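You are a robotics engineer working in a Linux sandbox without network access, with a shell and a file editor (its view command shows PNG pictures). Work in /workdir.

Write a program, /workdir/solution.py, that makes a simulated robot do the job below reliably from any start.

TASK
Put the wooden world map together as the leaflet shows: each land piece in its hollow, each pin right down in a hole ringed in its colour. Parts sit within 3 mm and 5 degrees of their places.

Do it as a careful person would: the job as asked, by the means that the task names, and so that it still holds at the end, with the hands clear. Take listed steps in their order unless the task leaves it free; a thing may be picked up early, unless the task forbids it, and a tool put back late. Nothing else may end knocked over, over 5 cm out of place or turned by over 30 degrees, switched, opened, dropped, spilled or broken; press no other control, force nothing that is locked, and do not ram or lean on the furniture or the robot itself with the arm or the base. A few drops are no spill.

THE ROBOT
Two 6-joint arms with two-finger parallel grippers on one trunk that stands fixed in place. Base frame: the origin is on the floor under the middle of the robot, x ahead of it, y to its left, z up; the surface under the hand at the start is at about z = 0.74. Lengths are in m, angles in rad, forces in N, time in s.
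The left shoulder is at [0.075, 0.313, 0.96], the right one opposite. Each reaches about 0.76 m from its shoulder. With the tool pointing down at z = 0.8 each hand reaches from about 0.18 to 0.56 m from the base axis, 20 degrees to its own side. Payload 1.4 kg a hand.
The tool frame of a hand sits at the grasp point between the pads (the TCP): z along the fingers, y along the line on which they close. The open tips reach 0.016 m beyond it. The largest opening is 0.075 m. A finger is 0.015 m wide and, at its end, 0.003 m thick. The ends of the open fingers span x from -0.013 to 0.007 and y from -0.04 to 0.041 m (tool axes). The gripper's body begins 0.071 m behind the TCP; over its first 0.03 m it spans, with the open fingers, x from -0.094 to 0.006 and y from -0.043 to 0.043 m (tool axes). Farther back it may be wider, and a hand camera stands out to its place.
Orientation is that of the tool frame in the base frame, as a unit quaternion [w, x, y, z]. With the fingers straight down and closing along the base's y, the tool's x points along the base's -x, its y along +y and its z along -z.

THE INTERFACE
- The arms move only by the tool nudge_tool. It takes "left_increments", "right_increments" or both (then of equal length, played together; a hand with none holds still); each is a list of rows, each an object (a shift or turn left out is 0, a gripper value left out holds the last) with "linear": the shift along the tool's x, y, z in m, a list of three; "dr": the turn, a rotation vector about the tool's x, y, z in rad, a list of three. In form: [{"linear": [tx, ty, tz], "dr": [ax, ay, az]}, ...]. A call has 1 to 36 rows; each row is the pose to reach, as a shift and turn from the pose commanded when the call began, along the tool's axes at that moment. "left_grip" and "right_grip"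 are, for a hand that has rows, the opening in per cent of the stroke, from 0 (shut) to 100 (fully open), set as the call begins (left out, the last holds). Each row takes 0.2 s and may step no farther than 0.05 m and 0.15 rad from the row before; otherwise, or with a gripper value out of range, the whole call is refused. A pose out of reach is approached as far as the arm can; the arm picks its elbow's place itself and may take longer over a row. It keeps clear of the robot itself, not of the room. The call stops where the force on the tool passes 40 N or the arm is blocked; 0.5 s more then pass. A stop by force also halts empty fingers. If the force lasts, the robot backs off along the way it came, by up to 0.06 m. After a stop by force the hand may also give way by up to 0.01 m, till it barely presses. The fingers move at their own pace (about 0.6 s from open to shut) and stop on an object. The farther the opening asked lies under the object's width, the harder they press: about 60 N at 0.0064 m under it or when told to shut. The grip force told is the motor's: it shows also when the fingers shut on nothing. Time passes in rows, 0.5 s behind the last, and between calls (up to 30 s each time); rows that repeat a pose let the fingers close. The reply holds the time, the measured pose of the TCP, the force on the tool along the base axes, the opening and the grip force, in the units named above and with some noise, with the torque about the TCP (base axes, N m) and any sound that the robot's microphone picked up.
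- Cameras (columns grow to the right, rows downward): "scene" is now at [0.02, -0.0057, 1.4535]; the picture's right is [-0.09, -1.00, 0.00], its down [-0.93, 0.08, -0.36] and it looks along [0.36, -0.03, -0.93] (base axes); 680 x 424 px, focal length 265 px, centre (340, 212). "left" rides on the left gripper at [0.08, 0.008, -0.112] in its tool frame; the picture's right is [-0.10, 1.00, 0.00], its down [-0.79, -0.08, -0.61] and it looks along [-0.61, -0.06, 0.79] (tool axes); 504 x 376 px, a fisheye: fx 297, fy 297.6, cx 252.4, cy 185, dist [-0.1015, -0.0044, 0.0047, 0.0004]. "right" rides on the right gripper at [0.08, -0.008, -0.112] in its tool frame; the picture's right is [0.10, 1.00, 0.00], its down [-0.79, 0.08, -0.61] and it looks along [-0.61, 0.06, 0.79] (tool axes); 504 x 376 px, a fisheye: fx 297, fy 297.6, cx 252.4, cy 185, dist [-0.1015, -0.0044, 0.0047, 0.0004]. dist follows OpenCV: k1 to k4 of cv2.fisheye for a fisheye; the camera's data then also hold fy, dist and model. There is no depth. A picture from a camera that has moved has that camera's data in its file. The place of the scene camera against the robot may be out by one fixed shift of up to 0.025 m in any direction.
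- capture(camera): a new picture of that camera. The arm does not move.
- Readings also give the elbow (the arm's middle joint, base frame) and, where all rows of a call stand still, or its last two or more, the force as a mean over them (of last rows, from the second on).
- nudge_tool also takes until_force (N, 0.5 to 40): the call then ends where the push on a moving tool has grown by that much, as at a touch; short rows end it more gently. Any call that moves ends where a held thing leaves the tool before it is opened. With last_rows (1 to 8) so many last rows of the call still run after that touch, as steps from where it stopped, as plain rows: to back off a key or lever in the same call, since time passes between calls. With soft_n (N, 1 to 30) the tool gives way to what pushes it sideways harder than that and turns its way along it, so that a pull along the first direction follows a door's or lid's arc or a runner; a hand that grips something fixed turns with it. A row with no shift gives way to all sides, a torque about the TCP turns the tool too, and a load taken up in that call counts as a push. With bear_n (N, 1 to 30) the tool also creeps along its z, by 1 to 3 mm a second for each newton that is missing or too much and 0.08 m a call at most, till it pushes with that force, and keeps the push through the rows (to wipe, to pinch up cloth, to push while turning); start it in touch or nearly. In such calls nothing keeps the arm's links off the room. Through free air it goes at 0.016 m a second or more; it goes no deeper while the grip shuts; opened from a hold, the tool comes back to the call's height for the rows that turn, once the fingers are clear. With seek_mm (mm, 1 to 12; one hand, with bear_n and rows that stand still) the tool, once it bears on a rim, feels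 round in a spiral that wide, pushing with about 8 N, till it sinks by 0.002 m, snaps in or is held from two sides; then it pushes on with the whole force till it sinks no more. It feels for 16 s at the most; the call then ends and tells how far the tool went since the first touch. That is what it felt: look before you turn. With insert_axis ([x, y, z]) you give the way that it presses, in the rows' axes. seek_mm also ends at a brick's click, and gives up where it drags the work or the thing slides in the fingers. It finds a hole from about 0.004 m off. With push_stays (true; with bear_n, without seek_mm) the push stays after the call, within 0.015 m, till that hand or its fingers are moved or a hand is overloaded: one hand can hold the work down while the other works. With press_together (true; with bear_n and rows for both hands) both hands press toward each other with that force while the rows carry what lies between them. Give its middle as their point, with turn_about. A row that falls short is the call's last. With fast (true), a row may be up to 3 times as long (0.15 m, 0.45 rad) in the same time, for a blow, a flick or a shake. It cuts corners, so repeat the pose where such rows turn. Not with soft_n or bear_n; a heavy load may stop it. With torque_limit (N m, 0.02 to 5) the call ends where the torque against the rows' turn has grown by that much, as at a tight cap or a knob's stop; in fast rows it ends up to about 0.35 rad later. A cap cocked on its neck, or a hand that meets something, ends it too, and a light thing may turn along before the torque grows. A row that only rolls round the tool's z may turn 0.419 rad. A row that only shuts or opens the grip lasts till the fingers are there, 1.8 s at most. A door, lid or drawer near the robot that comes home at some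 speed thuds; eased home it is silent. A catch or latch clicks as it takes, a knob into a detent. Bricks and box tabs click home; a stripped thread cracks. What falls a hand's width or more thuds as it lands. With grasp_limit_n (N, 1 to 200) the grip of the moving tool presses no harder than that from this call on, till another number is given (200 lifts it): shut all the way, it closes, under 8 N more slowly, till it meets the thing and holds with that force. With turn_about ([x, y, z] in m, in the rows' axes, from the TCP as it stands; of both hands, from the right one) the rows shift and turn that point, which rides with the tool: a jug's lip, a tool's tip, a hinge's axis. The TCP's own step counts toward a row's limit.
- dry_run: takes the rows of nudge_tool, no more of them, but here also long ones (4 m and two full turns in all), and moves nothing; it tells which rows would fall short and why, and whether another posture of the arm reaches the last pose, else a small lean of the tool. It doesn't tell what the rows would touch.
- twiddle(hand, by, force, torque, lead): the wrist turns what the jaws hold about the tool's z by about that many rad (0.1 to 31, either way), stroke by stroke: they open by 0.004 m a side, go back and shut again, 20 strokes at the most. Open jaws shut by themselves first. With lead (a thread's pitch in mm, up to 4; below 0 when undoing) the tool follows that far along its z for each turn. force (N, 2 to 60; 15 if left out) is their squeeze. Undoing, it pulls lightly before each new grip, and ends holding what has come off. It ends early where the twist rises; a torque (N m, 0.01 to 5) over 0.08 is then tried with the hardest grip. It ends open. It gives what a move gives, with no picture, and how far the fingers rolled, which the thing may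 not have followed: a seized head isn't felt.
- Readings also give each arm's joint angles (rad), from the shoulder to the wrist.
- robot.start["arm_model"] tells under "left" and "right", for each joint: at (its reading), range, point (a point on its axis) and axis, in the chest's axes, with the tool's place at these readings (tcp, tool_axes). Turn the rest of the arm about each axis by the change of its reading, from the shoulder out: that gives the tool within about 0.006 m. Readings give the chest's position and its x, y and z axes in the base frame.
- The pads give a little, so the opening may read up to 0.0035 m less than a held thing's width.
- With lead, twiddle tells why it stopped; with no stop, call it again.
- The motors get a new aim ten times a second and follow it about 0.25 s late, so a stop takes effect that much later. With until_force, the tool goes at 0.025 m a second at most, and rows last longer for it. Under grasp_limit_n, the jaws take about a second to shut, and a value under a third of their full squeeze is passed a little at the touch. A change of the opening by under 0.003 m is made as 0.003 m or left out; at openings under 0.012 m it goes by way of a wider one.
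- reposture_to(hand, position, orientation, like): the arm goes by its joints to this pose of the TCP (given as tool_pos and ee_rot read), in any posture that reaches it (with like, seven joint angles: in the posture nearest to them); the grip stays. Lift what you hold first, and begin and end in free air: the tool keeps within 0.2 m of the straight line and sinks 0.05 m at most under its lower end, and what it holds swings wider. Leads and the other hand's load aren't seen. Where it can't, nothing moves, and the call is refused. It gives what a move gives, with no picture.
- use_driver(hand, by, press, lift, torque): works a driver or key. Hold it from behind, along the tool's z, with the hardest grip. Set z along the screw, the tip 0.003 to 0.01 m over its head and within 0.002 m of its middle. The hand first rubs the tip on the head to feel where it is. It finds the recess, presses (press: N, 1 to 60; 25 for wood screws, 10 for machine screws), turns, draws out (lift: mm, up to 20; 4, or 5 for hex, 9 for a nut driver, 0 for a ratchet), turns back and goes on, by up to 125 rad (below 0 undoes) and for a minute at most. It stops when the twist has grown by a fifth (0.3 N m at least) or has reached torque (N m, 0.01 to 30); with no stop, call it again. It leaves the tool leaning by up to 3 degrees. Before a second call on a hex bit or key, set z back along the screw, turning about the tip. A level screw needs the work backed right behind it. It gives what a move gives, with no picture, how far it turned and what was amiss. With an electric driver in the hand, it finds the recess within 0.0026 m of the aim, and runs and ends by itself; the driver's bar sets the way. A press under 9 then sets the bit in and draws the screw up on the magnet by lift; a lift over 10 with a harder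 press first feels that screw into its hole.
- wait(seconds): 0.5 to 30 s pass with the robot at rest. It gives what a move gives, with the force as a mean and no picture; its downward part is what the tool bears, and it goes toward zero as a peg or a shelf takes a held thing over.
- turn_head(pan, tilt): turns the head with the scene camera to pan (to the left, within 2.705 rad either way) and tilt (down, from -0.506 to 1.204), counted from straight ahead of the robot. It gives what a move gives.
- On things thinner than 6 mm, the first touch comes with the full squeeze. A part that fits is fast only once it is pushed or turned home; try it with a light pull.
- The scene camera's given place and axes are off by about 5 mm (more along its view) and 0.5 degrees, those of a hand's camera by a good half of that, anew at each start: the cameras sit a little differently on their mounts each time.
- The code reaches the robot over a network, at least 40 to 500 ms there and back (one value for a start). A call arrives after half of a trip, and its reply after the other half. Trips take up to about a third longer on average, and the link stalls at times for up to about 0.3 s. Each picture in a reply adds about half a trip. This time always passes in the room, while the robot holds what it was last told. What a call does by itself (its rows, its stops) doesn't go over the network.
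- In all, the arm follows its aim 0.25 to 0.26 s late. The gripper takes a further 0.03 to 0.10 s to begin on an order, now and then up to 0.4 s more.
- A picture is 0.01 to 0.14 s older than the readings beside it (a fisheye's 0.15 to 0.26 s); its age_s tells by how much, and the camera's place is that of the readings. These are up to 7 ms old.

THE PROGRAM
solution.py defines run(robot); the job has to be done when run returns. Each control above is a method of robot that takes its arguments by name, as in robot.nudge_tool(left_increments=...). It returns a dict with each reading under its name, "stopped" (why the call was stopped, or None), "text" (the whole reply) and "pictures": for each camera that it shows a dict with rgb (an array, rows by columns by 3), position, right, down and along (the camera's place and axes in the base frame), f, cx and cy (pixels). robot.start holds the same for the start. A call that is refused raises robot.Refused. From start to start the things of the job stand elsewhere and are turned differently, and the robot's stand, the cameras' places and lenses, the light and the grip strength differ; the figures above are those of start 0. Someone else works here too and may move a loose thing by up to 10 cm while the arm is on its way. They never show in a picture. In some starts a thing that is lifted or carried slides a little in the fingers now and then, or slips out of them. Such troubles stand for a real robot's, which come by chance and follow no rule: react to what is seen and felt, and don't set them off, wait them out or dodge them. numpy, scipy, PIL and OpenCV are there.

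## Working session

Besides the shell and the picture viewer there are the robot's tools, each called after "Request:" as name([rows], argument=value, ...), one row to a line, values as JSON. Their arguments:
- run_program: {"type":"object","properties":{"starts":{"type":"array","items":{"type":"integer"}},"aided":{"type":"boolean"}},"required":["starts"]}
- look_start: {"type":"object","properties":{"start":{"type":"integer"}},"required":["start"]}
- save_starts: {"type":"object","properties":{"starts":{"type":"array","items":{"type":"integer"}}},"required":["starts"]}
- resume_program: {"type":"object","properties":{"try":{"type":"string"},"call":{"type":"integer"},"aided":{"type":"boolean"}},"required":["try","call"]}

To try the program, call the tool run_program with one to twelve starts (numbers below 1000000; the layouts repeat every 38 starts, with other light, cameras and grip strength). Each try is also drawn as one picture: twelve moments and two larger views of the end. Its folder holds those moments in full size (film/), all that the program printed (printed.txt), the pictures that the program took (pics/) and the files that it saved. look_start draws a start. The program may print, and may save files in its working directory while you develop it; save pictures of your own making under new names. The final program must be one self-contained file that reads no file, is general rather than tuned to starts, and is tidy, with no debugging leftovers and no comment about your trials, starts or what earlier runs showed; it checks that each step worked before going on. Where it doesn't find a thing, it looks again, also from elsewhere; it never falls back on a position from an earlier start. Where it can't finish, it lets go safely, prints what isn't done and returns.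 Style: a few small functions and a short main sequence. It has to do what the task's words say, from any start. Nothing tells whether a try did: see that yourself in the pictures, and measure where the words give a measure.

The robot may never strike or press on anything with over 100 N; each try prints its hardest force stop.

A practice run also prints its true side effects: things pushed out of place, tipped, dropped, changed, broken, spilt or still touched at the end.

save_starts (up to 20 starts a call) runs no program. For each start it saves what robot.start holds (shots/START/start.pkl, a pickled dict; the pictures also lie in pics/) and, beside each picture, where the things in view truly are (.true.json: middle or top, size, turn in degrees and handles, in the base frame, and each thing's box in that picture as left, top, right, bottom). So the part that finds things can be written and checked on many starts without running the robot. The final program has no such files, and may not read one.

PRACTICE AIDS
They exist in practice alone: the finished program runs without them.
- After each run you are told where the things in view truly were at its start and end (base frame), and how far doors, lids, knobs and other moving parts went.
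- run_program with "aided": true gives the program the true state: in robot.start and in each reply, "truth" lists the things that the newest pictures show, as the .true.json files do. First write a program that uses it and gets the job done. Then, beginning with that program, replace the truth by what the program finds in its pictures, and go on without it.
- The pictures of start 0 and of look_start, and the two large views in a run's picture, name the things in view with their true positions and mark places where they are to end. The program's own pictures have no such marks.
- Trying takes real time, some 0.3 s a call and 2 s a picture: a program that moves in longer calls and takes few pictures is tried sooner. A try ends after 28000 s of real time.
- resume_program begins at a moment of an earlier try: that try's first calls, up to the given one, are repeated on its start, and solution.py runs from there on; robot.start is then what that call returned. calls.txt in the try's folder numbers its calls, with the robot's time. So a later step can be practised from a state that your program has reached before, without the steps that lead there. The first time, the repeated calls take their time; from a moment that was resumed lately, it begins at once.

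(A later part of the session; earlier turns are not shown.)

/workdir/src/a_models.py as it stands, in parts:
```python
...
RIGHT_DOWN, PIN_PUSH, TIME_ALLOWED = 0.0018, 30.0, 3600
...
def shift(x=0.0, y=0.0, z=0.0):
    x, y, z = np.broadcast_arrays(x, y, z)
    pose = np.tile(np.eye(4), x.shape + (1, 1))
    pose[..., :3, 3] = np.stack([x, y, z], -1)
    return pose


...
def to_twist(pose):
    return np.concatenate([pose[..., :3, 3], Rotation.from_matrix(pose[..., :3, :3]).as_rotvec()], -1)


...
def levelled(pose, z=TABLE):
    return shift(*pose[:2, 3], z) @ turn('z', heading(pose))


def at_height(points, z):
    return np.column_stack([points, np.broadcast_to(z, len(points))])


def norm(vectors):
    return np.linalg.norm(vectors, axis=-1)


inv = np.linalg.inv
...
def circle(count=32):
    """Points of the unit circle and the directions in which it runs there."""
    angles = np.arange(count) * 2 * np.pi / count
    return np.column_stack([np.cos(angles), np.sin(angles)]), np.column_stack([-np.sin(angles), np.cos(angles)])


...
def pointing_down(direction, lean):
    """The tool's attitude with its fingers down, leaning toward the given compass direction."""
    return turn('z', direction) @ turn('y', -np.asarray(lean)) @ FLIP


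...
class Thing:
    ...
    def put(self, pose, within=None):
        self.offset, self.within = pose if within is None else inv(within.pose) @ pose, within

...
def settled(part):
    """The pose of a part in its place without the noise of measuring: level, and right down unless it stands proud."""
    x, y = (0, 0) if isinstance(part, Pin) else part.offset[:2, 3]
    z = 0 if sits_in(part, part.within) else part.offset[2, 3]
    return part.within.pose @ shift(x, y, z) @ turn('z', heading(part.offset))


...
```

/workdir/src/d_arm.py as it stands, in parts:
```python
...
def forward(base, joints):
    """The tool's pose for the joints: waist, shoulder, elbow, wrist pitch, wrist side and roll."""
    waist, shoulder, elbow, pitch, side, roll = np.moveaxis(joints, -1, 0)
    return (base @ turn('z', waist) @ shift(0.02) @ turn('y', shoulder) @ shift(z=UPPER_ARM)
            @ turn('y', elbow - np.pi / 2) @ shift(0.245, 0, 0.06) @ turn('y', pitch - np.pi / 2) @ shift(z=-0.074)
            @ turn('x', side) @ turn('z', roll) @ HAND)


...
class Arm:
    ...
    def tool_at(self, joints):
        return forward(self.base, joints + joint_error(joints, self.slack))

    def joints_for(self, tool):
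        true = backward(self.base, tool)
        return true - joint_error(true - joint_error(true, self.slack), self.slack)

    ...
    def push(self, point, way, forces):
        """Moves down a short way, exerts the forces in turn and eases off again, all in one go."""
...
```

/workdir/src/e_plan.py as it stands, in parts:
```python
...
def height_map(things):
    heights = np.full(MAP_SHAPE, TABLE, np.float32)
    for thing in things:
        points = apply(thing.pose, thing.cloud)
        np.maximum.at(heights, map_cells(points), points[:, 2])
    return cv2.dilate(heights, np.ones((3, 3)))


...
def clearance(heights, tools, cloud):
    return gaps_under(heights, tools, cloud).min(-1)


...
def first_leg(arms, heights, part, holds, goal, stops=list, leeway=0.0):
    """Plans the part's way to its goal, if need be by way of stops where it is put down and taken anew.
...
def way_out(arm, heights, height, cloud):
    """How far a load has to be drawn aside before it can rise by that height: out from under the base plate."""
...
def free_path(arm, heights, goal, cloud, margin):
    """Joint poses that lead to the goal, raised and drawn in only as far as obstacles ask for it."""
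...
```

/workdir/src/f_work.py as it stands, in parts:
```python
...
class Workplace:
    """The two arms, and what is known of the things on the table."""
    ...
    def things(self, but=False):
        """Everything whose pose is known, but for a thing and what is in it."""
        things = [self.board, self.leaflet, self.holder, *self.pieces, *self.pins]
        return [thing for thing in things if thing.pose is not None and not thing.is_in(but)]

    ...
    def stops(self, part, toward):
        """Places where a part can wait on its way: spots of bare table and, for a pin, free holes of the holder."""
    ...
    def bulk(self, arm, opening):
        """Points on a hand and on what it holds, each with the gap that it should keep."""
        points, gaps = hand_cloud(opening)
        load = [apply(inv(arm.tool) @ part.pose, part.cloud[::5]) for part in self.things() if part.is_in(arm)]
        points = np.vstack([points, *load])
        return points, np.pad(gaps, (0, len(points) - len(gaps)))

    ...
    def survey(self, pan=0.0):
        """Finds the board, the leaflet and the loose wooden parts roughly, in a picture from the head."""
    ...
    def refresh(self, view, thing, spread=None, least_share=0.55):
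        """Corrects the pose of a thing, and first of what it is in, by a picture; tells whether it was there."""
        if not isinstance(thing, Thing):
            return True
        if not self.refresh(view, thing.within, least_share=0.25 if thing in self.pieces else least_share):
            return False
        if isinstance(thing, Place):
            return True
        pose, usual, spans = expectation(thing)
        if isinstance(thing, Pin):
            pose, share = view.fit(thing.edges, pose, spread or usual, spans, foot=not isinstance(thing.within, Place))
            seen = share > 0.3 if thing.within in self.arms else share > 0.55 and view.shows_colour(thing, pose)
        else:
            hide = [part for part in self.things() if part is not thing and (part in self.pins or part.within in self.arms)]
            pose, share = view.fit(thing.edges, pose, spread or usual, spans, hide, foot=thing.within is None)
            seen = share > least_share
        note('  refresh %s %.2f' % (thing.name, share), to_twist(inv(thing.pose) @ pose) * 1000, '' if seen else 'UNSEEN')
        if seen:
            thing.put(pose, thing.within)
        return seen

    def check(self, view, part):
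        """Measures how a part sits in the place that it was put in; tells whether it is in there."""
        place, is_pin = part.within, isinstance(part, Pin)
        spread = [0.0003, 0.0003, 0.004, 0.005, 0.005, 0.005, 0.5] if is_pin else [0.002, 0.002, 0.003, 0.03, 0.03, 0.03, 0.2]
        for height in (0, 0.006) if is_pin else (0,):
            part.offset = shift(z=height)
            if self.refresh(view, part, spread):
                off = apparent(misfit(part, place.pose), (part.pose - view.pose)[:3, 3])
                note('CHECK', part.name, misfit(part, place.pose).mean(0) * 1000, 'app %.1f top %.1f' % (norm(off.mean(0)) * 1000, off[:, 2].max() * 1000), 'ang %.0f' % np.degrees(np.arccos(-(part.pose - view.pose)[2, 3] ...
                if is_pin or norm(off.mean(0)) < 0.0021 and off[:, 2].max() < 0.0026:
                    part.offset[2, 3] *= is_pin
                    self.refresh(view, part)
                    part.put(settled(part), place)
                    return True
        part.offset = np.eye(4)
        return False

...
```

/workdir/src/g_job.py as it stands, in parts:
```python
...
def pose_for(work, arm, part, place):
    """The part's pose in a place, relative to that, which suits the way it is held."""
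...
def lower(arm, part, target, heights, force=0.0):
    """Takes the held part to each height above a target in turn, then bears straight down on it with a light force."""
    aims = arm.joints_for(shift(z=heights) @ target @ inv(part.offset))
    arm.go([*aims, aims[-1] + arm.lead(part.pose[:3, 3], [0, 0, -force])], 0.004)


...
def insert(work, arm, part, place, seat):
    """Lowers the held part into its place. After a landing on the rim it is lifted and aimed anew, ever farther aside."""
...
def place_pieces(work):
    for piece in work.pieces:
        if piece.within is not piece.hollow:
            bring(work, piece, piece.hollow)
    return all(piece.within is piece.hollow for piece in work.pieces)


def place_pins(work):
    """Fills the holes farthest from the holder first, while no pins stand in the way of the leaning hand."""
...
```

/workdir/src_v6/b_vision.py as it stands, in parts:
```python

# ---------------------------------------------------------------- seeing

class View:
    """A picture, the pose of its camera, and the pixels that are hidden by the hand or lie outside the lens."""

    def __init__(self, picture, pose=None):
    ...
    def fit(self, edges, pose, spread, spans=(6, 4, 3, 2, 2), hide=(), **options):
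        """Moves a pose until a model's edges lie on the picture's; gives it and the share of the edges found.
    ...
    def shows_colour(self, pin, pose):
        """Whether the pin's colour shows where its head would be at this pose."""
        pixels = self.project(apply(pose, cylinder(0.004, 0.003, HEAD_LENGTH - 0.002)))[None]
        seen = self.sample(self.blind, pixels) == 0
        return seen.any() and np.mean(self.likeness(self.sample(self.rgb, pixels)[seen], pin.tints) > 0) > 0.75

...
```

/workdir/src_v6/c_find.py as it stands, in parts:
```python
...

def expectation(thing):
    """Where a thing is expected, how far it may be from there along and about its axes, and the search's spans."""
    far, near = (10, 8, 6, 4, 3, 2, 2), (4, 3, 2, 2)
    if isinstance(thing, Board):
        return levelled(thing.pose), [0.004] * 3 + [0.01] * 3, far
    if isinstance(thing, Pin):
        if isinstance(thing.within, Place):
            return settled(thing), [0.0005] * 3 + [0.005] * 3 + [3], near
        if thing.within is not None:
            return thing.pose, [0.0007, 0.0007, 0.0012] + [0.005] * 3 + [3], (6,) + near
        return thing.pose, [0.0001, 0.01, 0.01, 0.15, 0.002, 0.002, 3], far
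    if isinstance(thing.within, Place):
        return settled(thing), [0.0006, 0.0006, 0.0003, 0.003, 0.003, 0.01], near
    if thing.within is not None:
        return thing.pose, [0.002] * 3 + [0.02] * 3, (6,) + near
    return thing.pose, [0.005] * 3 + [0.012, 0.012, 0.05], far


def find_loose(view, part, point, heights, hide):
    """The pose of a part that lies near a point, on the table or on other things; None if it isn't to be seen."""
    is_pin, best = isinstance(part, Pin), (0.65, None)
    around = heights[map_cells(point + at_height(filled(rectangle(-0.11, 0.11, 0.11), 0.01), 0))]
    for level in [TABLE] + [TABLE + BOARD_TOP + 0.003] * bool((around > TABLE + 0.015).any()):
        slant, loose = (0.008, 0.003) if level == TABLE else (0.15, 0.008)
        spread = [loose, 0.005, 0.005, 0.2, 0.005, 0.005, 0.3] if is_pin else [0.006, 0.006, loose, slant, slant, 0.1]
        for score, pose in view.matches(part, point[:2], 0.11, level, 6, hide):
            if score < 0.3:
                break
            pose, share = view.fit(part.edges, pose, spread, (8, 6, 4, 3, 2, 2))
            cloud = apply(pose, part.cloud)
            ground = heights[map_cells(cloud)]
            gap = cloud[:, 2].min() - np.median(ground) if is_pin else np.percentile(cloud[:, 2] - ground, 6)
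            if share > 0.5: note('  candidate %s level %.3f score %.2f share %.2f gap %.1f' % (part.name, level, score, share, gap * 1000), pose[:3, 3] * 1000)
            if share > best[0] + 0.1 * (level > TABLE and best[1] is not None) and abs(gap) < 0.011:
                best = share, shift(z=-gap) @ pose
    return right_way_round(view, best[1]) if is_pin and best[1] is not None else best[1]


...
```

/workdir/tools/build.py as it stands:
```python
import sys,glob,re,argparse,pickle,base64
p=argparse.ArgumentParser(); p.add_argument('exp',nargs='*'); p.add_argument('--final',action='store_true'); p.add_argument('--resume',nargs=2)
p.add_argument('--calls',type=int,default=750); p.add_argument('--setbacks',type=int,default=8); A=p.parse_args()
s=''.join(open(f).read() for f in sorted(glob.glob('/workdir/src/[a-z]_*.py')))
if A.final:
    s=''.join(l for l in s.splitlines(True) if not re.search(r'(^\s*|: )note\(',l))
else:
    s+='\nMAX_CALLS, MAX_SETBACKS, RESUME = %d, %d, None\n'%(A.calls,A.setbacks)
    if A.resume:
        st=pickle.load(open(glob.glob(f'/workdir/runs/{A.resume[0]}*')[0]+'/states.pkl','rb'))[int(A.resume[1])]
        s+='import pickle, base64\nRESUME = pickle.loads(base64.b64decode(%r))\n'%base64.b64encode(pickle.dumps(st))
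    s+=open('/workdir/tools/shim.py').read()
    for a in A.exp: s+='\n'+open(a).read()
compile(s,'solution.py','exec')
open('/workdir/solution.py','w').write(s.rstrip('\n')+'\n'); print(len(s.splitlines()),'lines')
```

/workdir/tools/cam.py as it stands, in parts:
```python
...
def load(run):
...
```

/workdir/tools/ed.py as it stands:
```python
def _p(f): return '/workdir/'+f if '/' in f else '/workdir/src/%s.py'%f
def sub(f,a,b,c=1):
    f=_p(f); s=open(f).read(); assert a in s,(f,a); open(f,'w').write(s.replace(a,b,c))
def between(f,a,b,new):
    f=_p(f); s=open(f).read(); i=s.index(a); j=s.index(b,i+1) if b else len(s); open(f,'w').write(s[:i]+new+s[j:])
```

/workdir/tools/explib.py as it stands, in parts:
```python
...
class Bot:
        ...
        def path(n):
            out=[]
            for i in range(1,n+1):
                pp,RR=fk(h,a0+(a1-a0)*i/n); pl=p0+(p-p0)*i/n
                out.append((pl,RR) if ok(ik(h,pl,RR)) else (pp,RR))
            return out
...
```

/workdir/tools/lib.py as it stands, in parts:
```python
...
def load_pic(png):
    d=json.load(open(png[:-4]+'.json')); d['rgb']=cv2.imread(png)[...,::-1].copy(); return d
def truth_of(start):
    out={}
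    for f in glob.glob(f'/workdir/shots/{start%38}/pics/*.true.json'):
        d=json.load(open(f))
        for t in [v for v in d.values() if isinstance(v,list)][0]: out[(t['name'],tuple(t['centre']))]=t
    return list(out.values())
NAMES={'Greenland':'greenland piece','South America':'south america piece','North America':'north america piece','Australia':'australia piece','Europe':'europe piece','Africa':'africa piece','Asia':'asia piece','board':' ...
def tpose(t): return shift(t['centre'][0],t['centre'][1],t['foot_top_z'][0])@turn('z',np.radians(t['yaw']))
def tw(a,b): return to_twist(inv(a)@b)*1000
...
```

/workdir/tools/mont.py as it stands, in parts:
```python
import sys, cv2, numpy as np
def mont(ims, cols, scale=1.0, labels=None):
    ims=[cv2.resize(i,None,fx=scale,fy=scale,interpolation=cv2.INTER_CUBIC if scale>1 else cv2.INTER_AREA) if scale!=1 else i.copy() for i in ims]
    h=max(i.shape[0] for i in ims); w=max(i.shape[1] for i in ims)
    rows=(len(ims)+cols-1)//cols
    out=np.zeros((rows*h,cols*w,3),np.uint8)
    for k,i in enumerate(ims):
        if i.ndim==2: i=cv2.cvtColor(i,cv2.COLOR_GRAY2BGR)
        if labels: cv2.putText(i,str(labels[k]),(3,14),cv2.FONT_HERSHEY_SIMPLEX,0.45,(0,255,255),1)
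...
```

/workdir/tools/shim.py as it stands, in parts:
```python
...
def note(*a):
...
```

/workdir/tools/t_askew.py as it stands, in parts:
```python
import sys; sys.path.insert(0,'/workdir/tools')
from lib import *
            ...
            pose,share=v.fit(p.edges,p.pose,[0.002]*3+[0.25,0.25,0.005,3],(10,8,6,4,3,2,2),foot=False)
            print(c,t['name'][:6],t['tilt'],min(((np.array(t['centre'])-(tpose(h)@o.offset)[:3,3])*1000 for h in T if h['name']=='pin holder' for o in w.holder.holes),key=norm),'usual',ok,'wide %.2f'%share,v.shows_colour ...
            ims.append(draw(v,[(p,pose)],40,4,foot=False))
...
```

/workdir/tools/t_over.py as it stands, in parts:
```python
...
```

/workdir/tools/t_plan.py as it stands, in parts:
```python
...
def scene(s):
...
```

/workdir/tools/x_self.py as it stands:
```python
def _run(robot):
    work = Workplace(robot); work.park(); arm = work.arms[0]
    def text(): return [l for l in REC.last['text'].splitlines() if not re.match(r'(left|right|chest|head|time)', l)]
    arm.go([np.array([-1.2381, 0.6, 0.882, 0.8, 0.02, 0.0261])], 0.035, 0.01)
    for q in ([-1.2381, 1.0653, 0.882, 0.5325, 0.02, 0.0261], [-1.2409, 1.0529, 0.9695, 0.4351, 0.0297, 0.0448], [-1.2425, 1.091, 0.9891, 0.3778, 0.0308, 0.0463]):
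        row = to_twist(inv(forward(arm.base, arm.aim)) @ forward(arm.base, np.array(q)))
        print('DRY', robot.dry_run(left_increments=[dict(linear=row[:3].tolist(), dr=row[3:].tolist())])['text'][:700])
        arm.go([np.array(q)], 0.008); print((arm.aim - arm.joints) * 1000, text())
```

View /workdir/v/m.png

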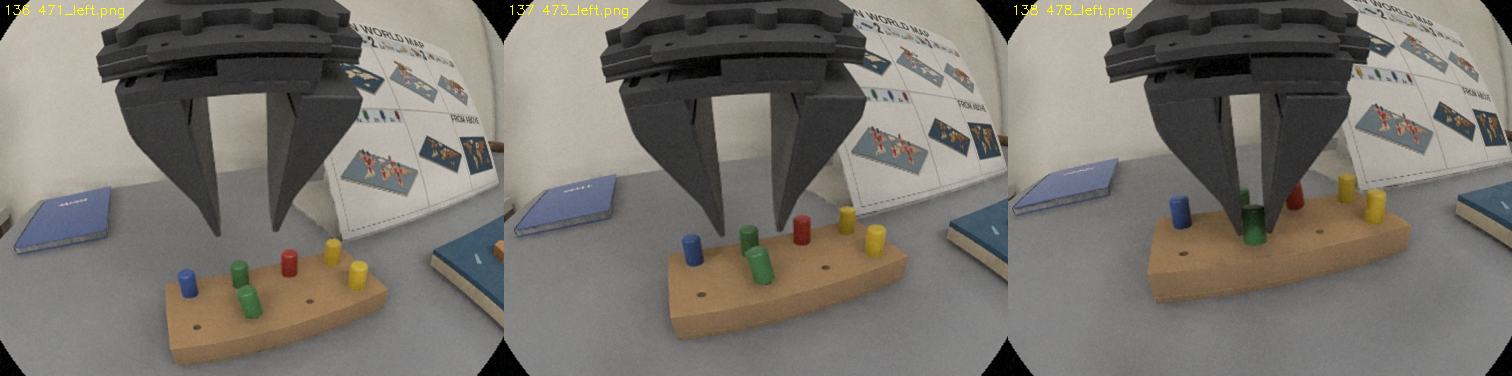

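```bash
cd /workdir && python - <<'E'
import sys; sys.path.insert(0,'/workdir/tools')
from ed import *
sub('tools/t_askew.py',"min(((np.array(t['centre'])-(tpose(h)@o.offset)[:3,3])*1000 for h in T if h['name']=='pin holder' for o in w.holder.holes),key=norm),","")
E
python tools/t_askew.py && echo ok
```

```text
420 green  14 usual True wide 0.92 True [1.22 0.78 3.77] tilt 16
422 green  14 usual True wide 0.70 True [-2.28  1.07  1.85] tilt 21
427 red ma 20 usual False wide 1.00 True [0.26 0.56 2.97] tilt 9
454 red ma 20 usual False wide 0.90 False [ 0.1   0.05 10.94] tilt 34
458 red ma 20 usual False wide 1.00 True [0.27 5.73 2.58] tilt 18
462 red ma 20 usual True wide 1.00 True [0.33 1.2  3.53] tilt 18
464 red ma 20 usual False wide 1.00 True [0.11 1.37 2.98] tilt 21
468 red ma 20 usual True wide 1.00 True [0.35 1.27 3.48] tilt 19
470 red ma 20 usual False wide 1.00 True [0.14 1.7  3.35] tilt 17
474 red ma 20 usual True wide 1.00 True [0.43 1.24 3.61] tilt 18
476 red ma 20 usual False wide 1.00 True [-0.87  1.86  2.9 ] tilt 17
480 red ma 20 usual True wide 1.00 True [0.49 1.25 3.63] tilt 19
482 red ma 20 usual False wide 1.00 True [-0.84  2.18  3.15] tilt 18
ok
```

View /workdir/v/m.png

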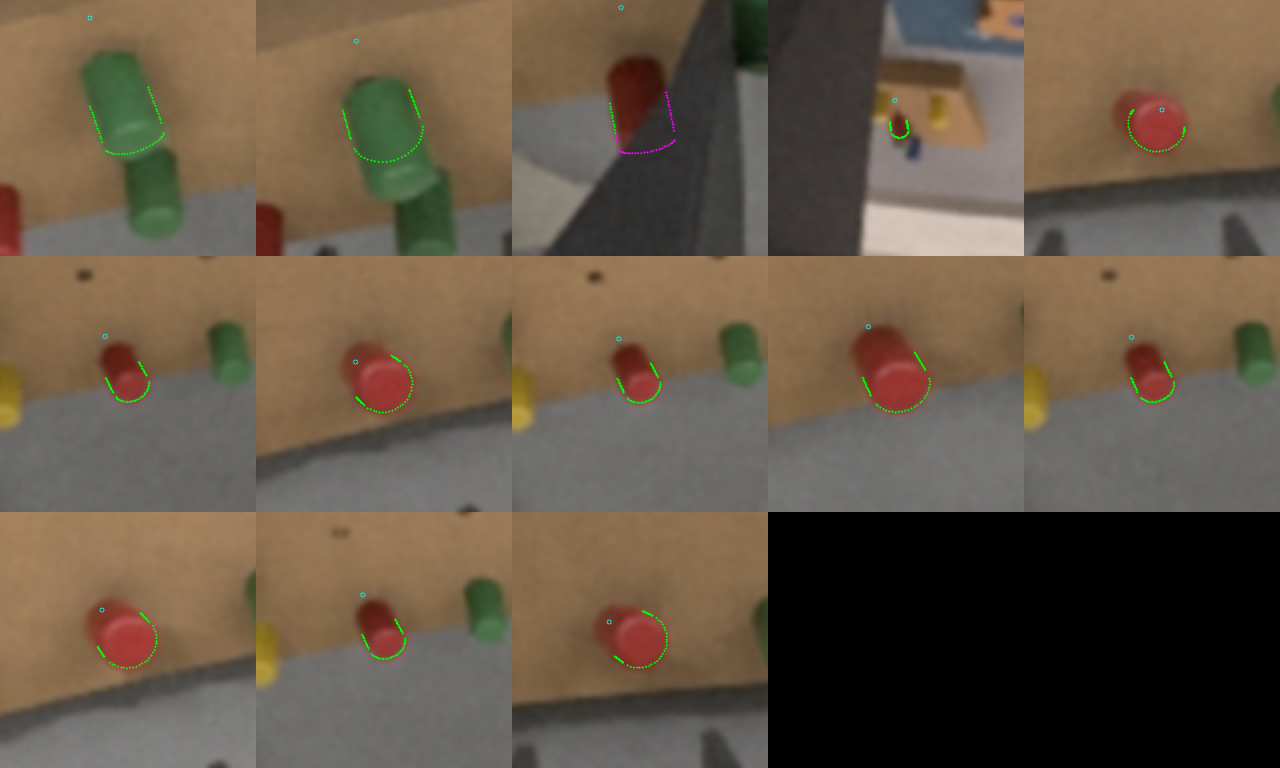

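```bash
cd /workdir && cat > /tmp/e2.py <<'E'
import sys; sys.path.insert(0,'/workdir/tools')
from ed import *
between('c_find','def expectation(','def find_loose(','''def expectation(thing):
    """Where a thing is expected, how far it may be from there along and about its axes, and the search's spans."""
    if isinstance(thing, Board):
        return levelled(thing.pose), [0.004] * 3 + [0.01] * 3, WIDE_SEARCH
    if isinstance(thing, Pin):
        if isinstance(thing.within, Place):
            return settled(thing), [0.0005] * 3 + [0.005] * 3 + [3], WIDE_SEARCH[3:]
        if thing.within is not None:
            return thing.pose, [0.0007, 0.0007, 0.0012] + [0.005] * 3 + [3], WIDE_SEARCH[2:]
        return thing.pose, [0.0001, 0.01, 0.01, 0.15, 0.002, 0.002, 3], WIDE_SEARCH
    if isinstance(thing.within, Place):
        return settled(thing), [0.0006, 0.0006, 0.0003, 0.003, 0.003, 0.01], WIDE_SEARCH[3:]
    if thing.within is not None:
        return thing.pose, [0.002] * 3 + [0.02] * 3, WIDE_SEARCH[2:]
    return thing.pose, [0.005] * 3 + [0.012, 0.012, 0.05], WIDE_SEARCH


def find_pin(view, pin, pose, spread, spans):
    """The pose of a pin that is about where it is expected, else None. In the holder's loose holes it may lean."""
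    standing = isinstance(pin.within, Place)
    leaning = [0.002, 0.002, 0.002, 0.25, 0.25, 0.005, 3], WIDE_SEARCH
    for search in [(spread, spans)] + [leaning] * (standing and pin.within.colour is None):
        found, share = view.fit(pin.edges, pose, *search, foot=not standing)
        note('  refresh %s %.2f' % (pin.name, share), to_twist(inv(pin.pose) @ found) * 1000, '')
        if share > 0.3 if isinstance(pin.within, Arm) else share > 0.55 and view.shows_colour(pin, found):
            return found
    return None


''')
sub('b_vision','''# ---------------------------------------------------------------- seeing
''','''# ---------------------------------------------------------------- seeing

WIDE_SEARCH = 10, 8, 6, 4, 3, 2, 2

''')
between('f_work','''        if isinstance(thing, Pin):
            pose, share = view.fit(''','    def check(','''        if isinstance(thing, Pin):
            pose = find_pin(view, thing, pose, spread or usual, spans)
            seen = pose is not None
            if not seen: note('  refresh', thing.name, 'UNSEEN')
        else:
            hide = [part for part in self.things() if part is not thing and (part in self.pins or part.within in self.arms)]
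            pose, share = view.fit(thing.edges, pose, spread or usual, spans, hide, foot=thing.within is None)
            seen = share > least_share
            note('  refresh %s %.2f' % (thing.name, share), to_twist(inv(thing.pose) @ pose) * 1000, '' if seen else 'UNSEEN')
        if seen:
            thing.put(pose, thing.within)
        return seen

''')
E
python /tmp/e2.py; nproc; cat tools/t_det.py | head -40; (for g in "0 1 2 3 4 5 6 7 8 9" "10 11 12 13 14 15 16 17 18" "19 20 21 22 23 24 25 26 27" "28 29 30 31 32 33 34 35 36 37"; do OMP_NUM_THREADS=1 python tools/t_plan.py $g & done; wait) 2>&1 | sort -n | cut -c1-220
```

```text
2
from t_stat import *
import t_over,time; t_over.note=lambda *a:None
plate=Thing('plate',np.eye(4)); plate.cloud=at_height(filled(rectangle(-0.1,0.165,0.425),0.004),0.89)
leaf=Leaflet()
far=Thing('far',np.eye(4)); g=filled(rectangle(0,1.2,1.1),0.004); far.cloud=at_height(g[np.hypot(g[:,0]-0.06,abs(g[:,1])-0.3)>0.78],TABLE)
for s,v,T,tt in fixed():
    t0=time.time()
    B.put(tpose(tt['map board']))
    places,colours,seen=v.flatten(B.pose[:2,3]+[0.25,0],(0.25,0.5),TABLE,0.003,[B])
    white=np.clip(((colours/v.grey).min(-1)-1.3)/0.15,-1,1)
    white[~seen]=-1
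    m=best_matches(places,white,[(rectangle(-0.02,0.04,0.24),-1),(np.array([[0,-.21],[.04,-.216],[.04,.216],[0,.21]]),1)],np.radians(np.arange(-40,41,1.5)),2)
    leaf.put(m[0][1])
    out='%d leaf %.2f %.2f '%(s,m[0][0],m[1][0])
    if 'map leaflet' in tt: t=tt['map leaflet']; e=tw(tpose(t)@turn('z',np.pi/2)@shift(-0.0965),leaf.pose); out+='(%.0f %.0f %.0f)'%tuple(e[[0,1,5]])
    hide=[plate,B,leaf,far]
    M={q:v.matches(q,(0.45,0),(0.33,0.75),TABLE,16,hide) for q in B.pieces+[holder]}
    allm=sorted([(sc,q,p) for q in M for sc,p in M[q]],key=lambda m:-m[0]); done={}
    for sc,q,p in allm:
        if q in done or any(inside(widened(o.outline,0.003),apply(inv(o.pose)@p,q.cloud)[:,:2]).mean()>0.2 for o in done): continue
        done[q]=sc; q.put(p); hide.append(q)
    for q in M:
        if q not in done: out+=' | %s MISSING'%q.name[:3]; continue
        other=[sc for sc,p in M[q] if norm(p[:2,3]-q.pose[:2,3])>0.06]
        P=holder_truth(T) if q is holder else tpose(tt[NAMES[q.name]])
        e=tw(P,q.pose) if P is not None else np.zeros(6)
        out+=' | %s %.2f/%.2f'%(q.name[:3],done[q],max(other,default=0))+(' ERR %.0f'%norm(e[:2]) if norm(e[:2])>20 else '')
    hide[3:]=[q for q in hide[3:]]
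    for c in PIN_TINTS:
        m=v.matches(Pin(c),(0.45,0),(0.33,0.75),TABLE,6,hide)
        if m: out+=' %s %.2f'%(c[0],m[0][0])+str(m[0][1][:2,3])
    print(out,[(t['name'][0],t['centre'][:2]) for t in T if 'map pin' in t['name'] and t['tilt']>5])
print(time.time()-t0)
0 5s Aus:R34>34s R0>0 | yel? | yel? | red? | red?
1 3s gre/Asi:L40>40
2 1s 
3 5s blu/Aus:L45>45 | gre/Asi:L45>45
4 1s 
5 9s blu/Aus:L40>40 | gre/Asi:L40>40
6 2s 
7 6s yel/Afr:L30>30s L40>50h L0>0
8 5s blu/Aus:L40>50h L34>34 | gre/Asi:L40>40
9 7s gre/Asi:L40>40 | yel/Asi:L=9>9s L40>50h L34>34 | yel? | red? | gre? | blu? | red?
10 6s blu/Aus:L40>40 | gre/Asi:L40>40
11 1s 
12 2s 
13 5s blu/Aus:L40>40 | gre/Asi:L40>40
14 7s blu/Aus:L45>45 | gre/Asi:L50>50 | yel/Asi:L40>40
15 5s 
16 1s 
17 8s blu/Aus:L0>0s L40>50h L26>26 | yel/Asi:L45>45h L17>17
18 7s Sou:L0>0s R17>17 | Nor:L0>0s R0>0
19 2s 
20 10s yel/Asi:L0>0s L40>50h L0>0 | yel/Afr:L0>0s L40>50h L0>0
21 5s blu/Aus:L40>40 | gre/Asi:L45>45
22 6s yel/Asi:L0>0s L40>50h L0>0
23 7s Aus:R50>50s R0>0 | gre/Asi:L40>40
24 3s blu/Aus:L40>50h L17>17 | yel?
25 9s Gre:R34>34s R0>0 | blu/Aus:L40>40 | gre/Asi:L40>40 | yel?
26 7s Sou:L23>23s L0>0 | blu/Aus:L0>0s R45>45 | gre/Asi:L40>40
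27 6s Eur:R34>34s R0>0 | blu/Aus:L0>0h R34>34 | gre/Asi:L0>0h R34>34 | yel/Asi:L0>0s R45>45 | yel?
28 5s blu/Aus:L40>40 | gre/Asi:L40>40
29 1s 
30 2s 
31 5s Aus:R43>43s R0>0
32 5s blu/Aus:R45>45 | gre/Asi:R40>40
33 6s Aus:R43>43s R0>0
34 15s Gre:L0>0s R17>17 | blu/Aus:L45>45 | gre/Asi:L50>50 | yel/Asi:L40>40 | yel? | red/Eur:L40>40 | red?
35 2s 
36 5s Aus:R50>50s R0>0
37 2s blu/Aus:L50>50 | gre/Asi:R40>40
```

```bash
cd /workdir && cat > tools/t_wayout.py <<'E'
import sys,time; sys.path.insert(0,'/workdir/tools')
from t_plan import *
import lib
lib.note=lambda *a:0
def bring(w,part,goal):
    if part.pose is None: part.put(goal.pose,goal); return
    for _ in range(5):
        arm,tool,width,place=first_leg(w.arms,height_map(w.things(but=part)),part,part.holds,goal,lambda:w.stops(part,goal.pose[:3,3]))
        arm.joints=arm.aim=arm.joints_for(tool); arm.opening=width; part.put(part.pose,arm)
        H=height_map(w.things(but=arm)); C=w.bulk(arm,width); t=time.time()
        aside=way_out(arm,H,0.04,C)
        arm.joints=arm.aim=arm.joints_for(shift(*aside,0.04)@tool)
        seat=pose_for(w,arm,part,place); G=shift(z=place.depth+0.02)@place.pose@seat@inv(part.offset)
        cs=free_path(arm,H,G,C,0.012)
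        if cs is None: out.append(part.name+' NOPATH')
        else:
            path=np.vstack([arm.between(a,b,0.008) for a,b in zip([arm.aim,*cs],cs)]); g=clearance(H,arm.tool_at(path),C).min()
            if norm(aside) or g<0.004: out.append('%s aside %s gap %.0f'%(part.name[:5],aside*1000,g*1000))
        part.put(place.pose@seat,place if place.depth else None)
        if place is goal: break
lib.bring=bring
for s in map(int,sys.argv[1:]):
    out=[]; w=scene(s); lib.place_pieces(w); lib.place_pins(w); print(s,' | '.join(out),flush=True)
E
cat > tools/t_survey.py <<'E'
import sys,time; sys.path.insert(0,'/workdir/tools')
from lib import *
import lib
lib.note=lambda *a:0
for d in sorted(glob.glob('/workdir/runs/01[01]_start*')):
    s=int(d.split('start')[1]); pic=load_pic(sorted(glob.glob(d+'/pics/*scene.png'))[1])
    class R:
        start=pickle.load(open(f'/workdir/shots/{s%38}/start.pkl','rb'))
        def turn_head(s,**k): pass
        def capture(s,**k): return dict(pictures=dict(scene=pic))
    w=Workplace(R()); w.unparked=[]; w.survey(); by={t['name']:t for t in truth_of(s)}
    print(s%38,*['%s'%('MISS' if p.pose is None else '%.0f'%norm(tw(tpose(by[NAMES[p.name]]),p.pose)[:2])) for p in w.pieces],w.holder.pose is not None,end=' | ')
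E
(OMP_NUM_THREADS=1 python tools/t_wayout.py $(seq 0 18) & OMP_NUM_THREADS=1 python tools/t_wayout.py $(seq 19 37); wait) 2>&1 | sort -n | grep -v '^[0-9]* $' | cut -c1-200; python tools/t_survey.py
```

```text
10 North aside [10.  0.] gap 20
12 Asia aside [10.  0.] gap 20
16 North aside [10.  0.] gap 20
17 Asia aside [40.  0.] gap 20
18 Asia aside [10.  0.] gap 20
26 North aside [10.  0.] gap 20
35 Asia aside [-15.31 -36.96] gap 12Traceback (most recent call last):
  File "/workdir/tools/t_survey.py", line 6, in <module>
    s=int(d.split('start')[1]); pic=load_pic(sorted(glob.glob(d+'/pics/*scene.png'))[1])
                                             ~~~~~~~~~~~~~~~~~~~~~~~~~~~~~~~~~~~~~~~^^^
IndexError: list index out of range
```

```bash
cd /workdir && sed -i "s/scene.png'))\[1\])/scene.png'))[:2][-1])/" tools/t_survey.py && ls -d runs/01[01]* | tr '\n' ' '; ls runs/010*/pics | head; python tools/t_survey.py; df -h /workdir | tail -1; du -sh runs
```

```text
runs/010_start114 runs/010_start115 runs/010_start116 runs/010_start117 runs/010_start118 runs/010_start119 runs/010_start120 runs/010_start121 runs/010_start122 runs/010_start123 runs/010_start124 runs/010_start125 runs/011_start131 runs/011_start132 runs/011_start133 runs/011_start137 runs/011_start138 runs/011_start139 runs/011_start148 runs/011_start149 /dev/vda        252G  3.2G   79G   4% /
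1.6G	runsls: cannot access 'runs/010*/pics': No such file or directory
Traceback (most recent call last):
  File "/workdir/tools/t_survey.py", line 6, in <module>
    s=int(d.split('start')[1]); pic=load_pic(sorted(glob.glob(d+'/pics/*scene.png'))[:2][-1])
                                             ~~~~~~~~~~~~~~~~~~~~~~~~~~~~~~~~~~~~~~~~~~~^^^^
IndexError: list index out of range
```

```bash
cd /workdir && cat > /tmp/t.py <<'E'
import sys; sys.path.insert(0,'/workdir/tools')
from t_plan import *
import lib
w=scene(14); a=w.arms[0]
class REC: last={'left_ft_force':0}; log=[(0,{'left_increments':[]})]
lib.REC=REC; lib.note=lambda *a:0
def play(path,opening=None):
    path=np.reshape(path,(-1,6)); P=forward(a.base,np.vstack([a.aim,path])); t=to_twist(inv(P[:-1])@P[1:]); print(len(path),'%.3f %.3f'%(norm(t[:,:3]).max(),norm(t[:,3:]).max()),end=' | '); a.aim=path[-1]
a.play=play
for r,lean in ((0.25,0),(0.45,0),(0.55,0.45),(0.65,0.8),(0.3,-0.2)):
    a.joints=a.aim=a.joints_for(shift(0.06+r,0.3,0.8)@pointing_down(0,lean)); p=a.tool[:3,3]-[0,0,.02]
    a.push(p,0.008,[[0,0,-PIN_PUSH]]*5); a.push(p,0.007,at_height(7*np.array([[0, 0], *circle(5)[0], [1, 0], [0, 0]]),-PIN_PUSH))
    pin=w.pins[0]; pin.put(shift(*p),a); lower(a,pin,shift(z=-.015)@pin.pose,0.012+np.array([0.008,-0.001,-0.005]),5); lower(a,pin,shift(z=-.015)@pin.pose,[0.015]); print()
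E
python /tmp/t.py && python tools/build.py --calls 1000 --setbacks 8
```

```text
11 0.017 0.004 | 2 0.008 0.000 | 24 0.026 0.104 | 2 0.007 0.000 | 13 0.003 0.001 | 7 0.003 0.000 | 
18 0.023 0.026 | 2 0.008 0.000 | 29 0.029 0.113 | 2 0.007 0.000 | 15 0.004 0.004 | 9 0.004 0.003 | 
29 0.027 0.073 | 2 0.008 0.000 | 35 0.028 0.107 | 2 0.007 0.000 | 19 0.004 0.011 | 13 0.004 0.008 | 
31 0.029 0.076 | 2 0.008 0.000 | 36 0.029 0.077 | 2 0.007 0.000 | 24 0.004 0.010 | 18 0.004 0.009 | 
15 0.021 0.041 | 2 0.008 0.000 | 28 0.026 0.100 | 2 0.007 0.000 | 14 0.004 0.007 | 8 0.004 0.004 | 
1683 lines
```

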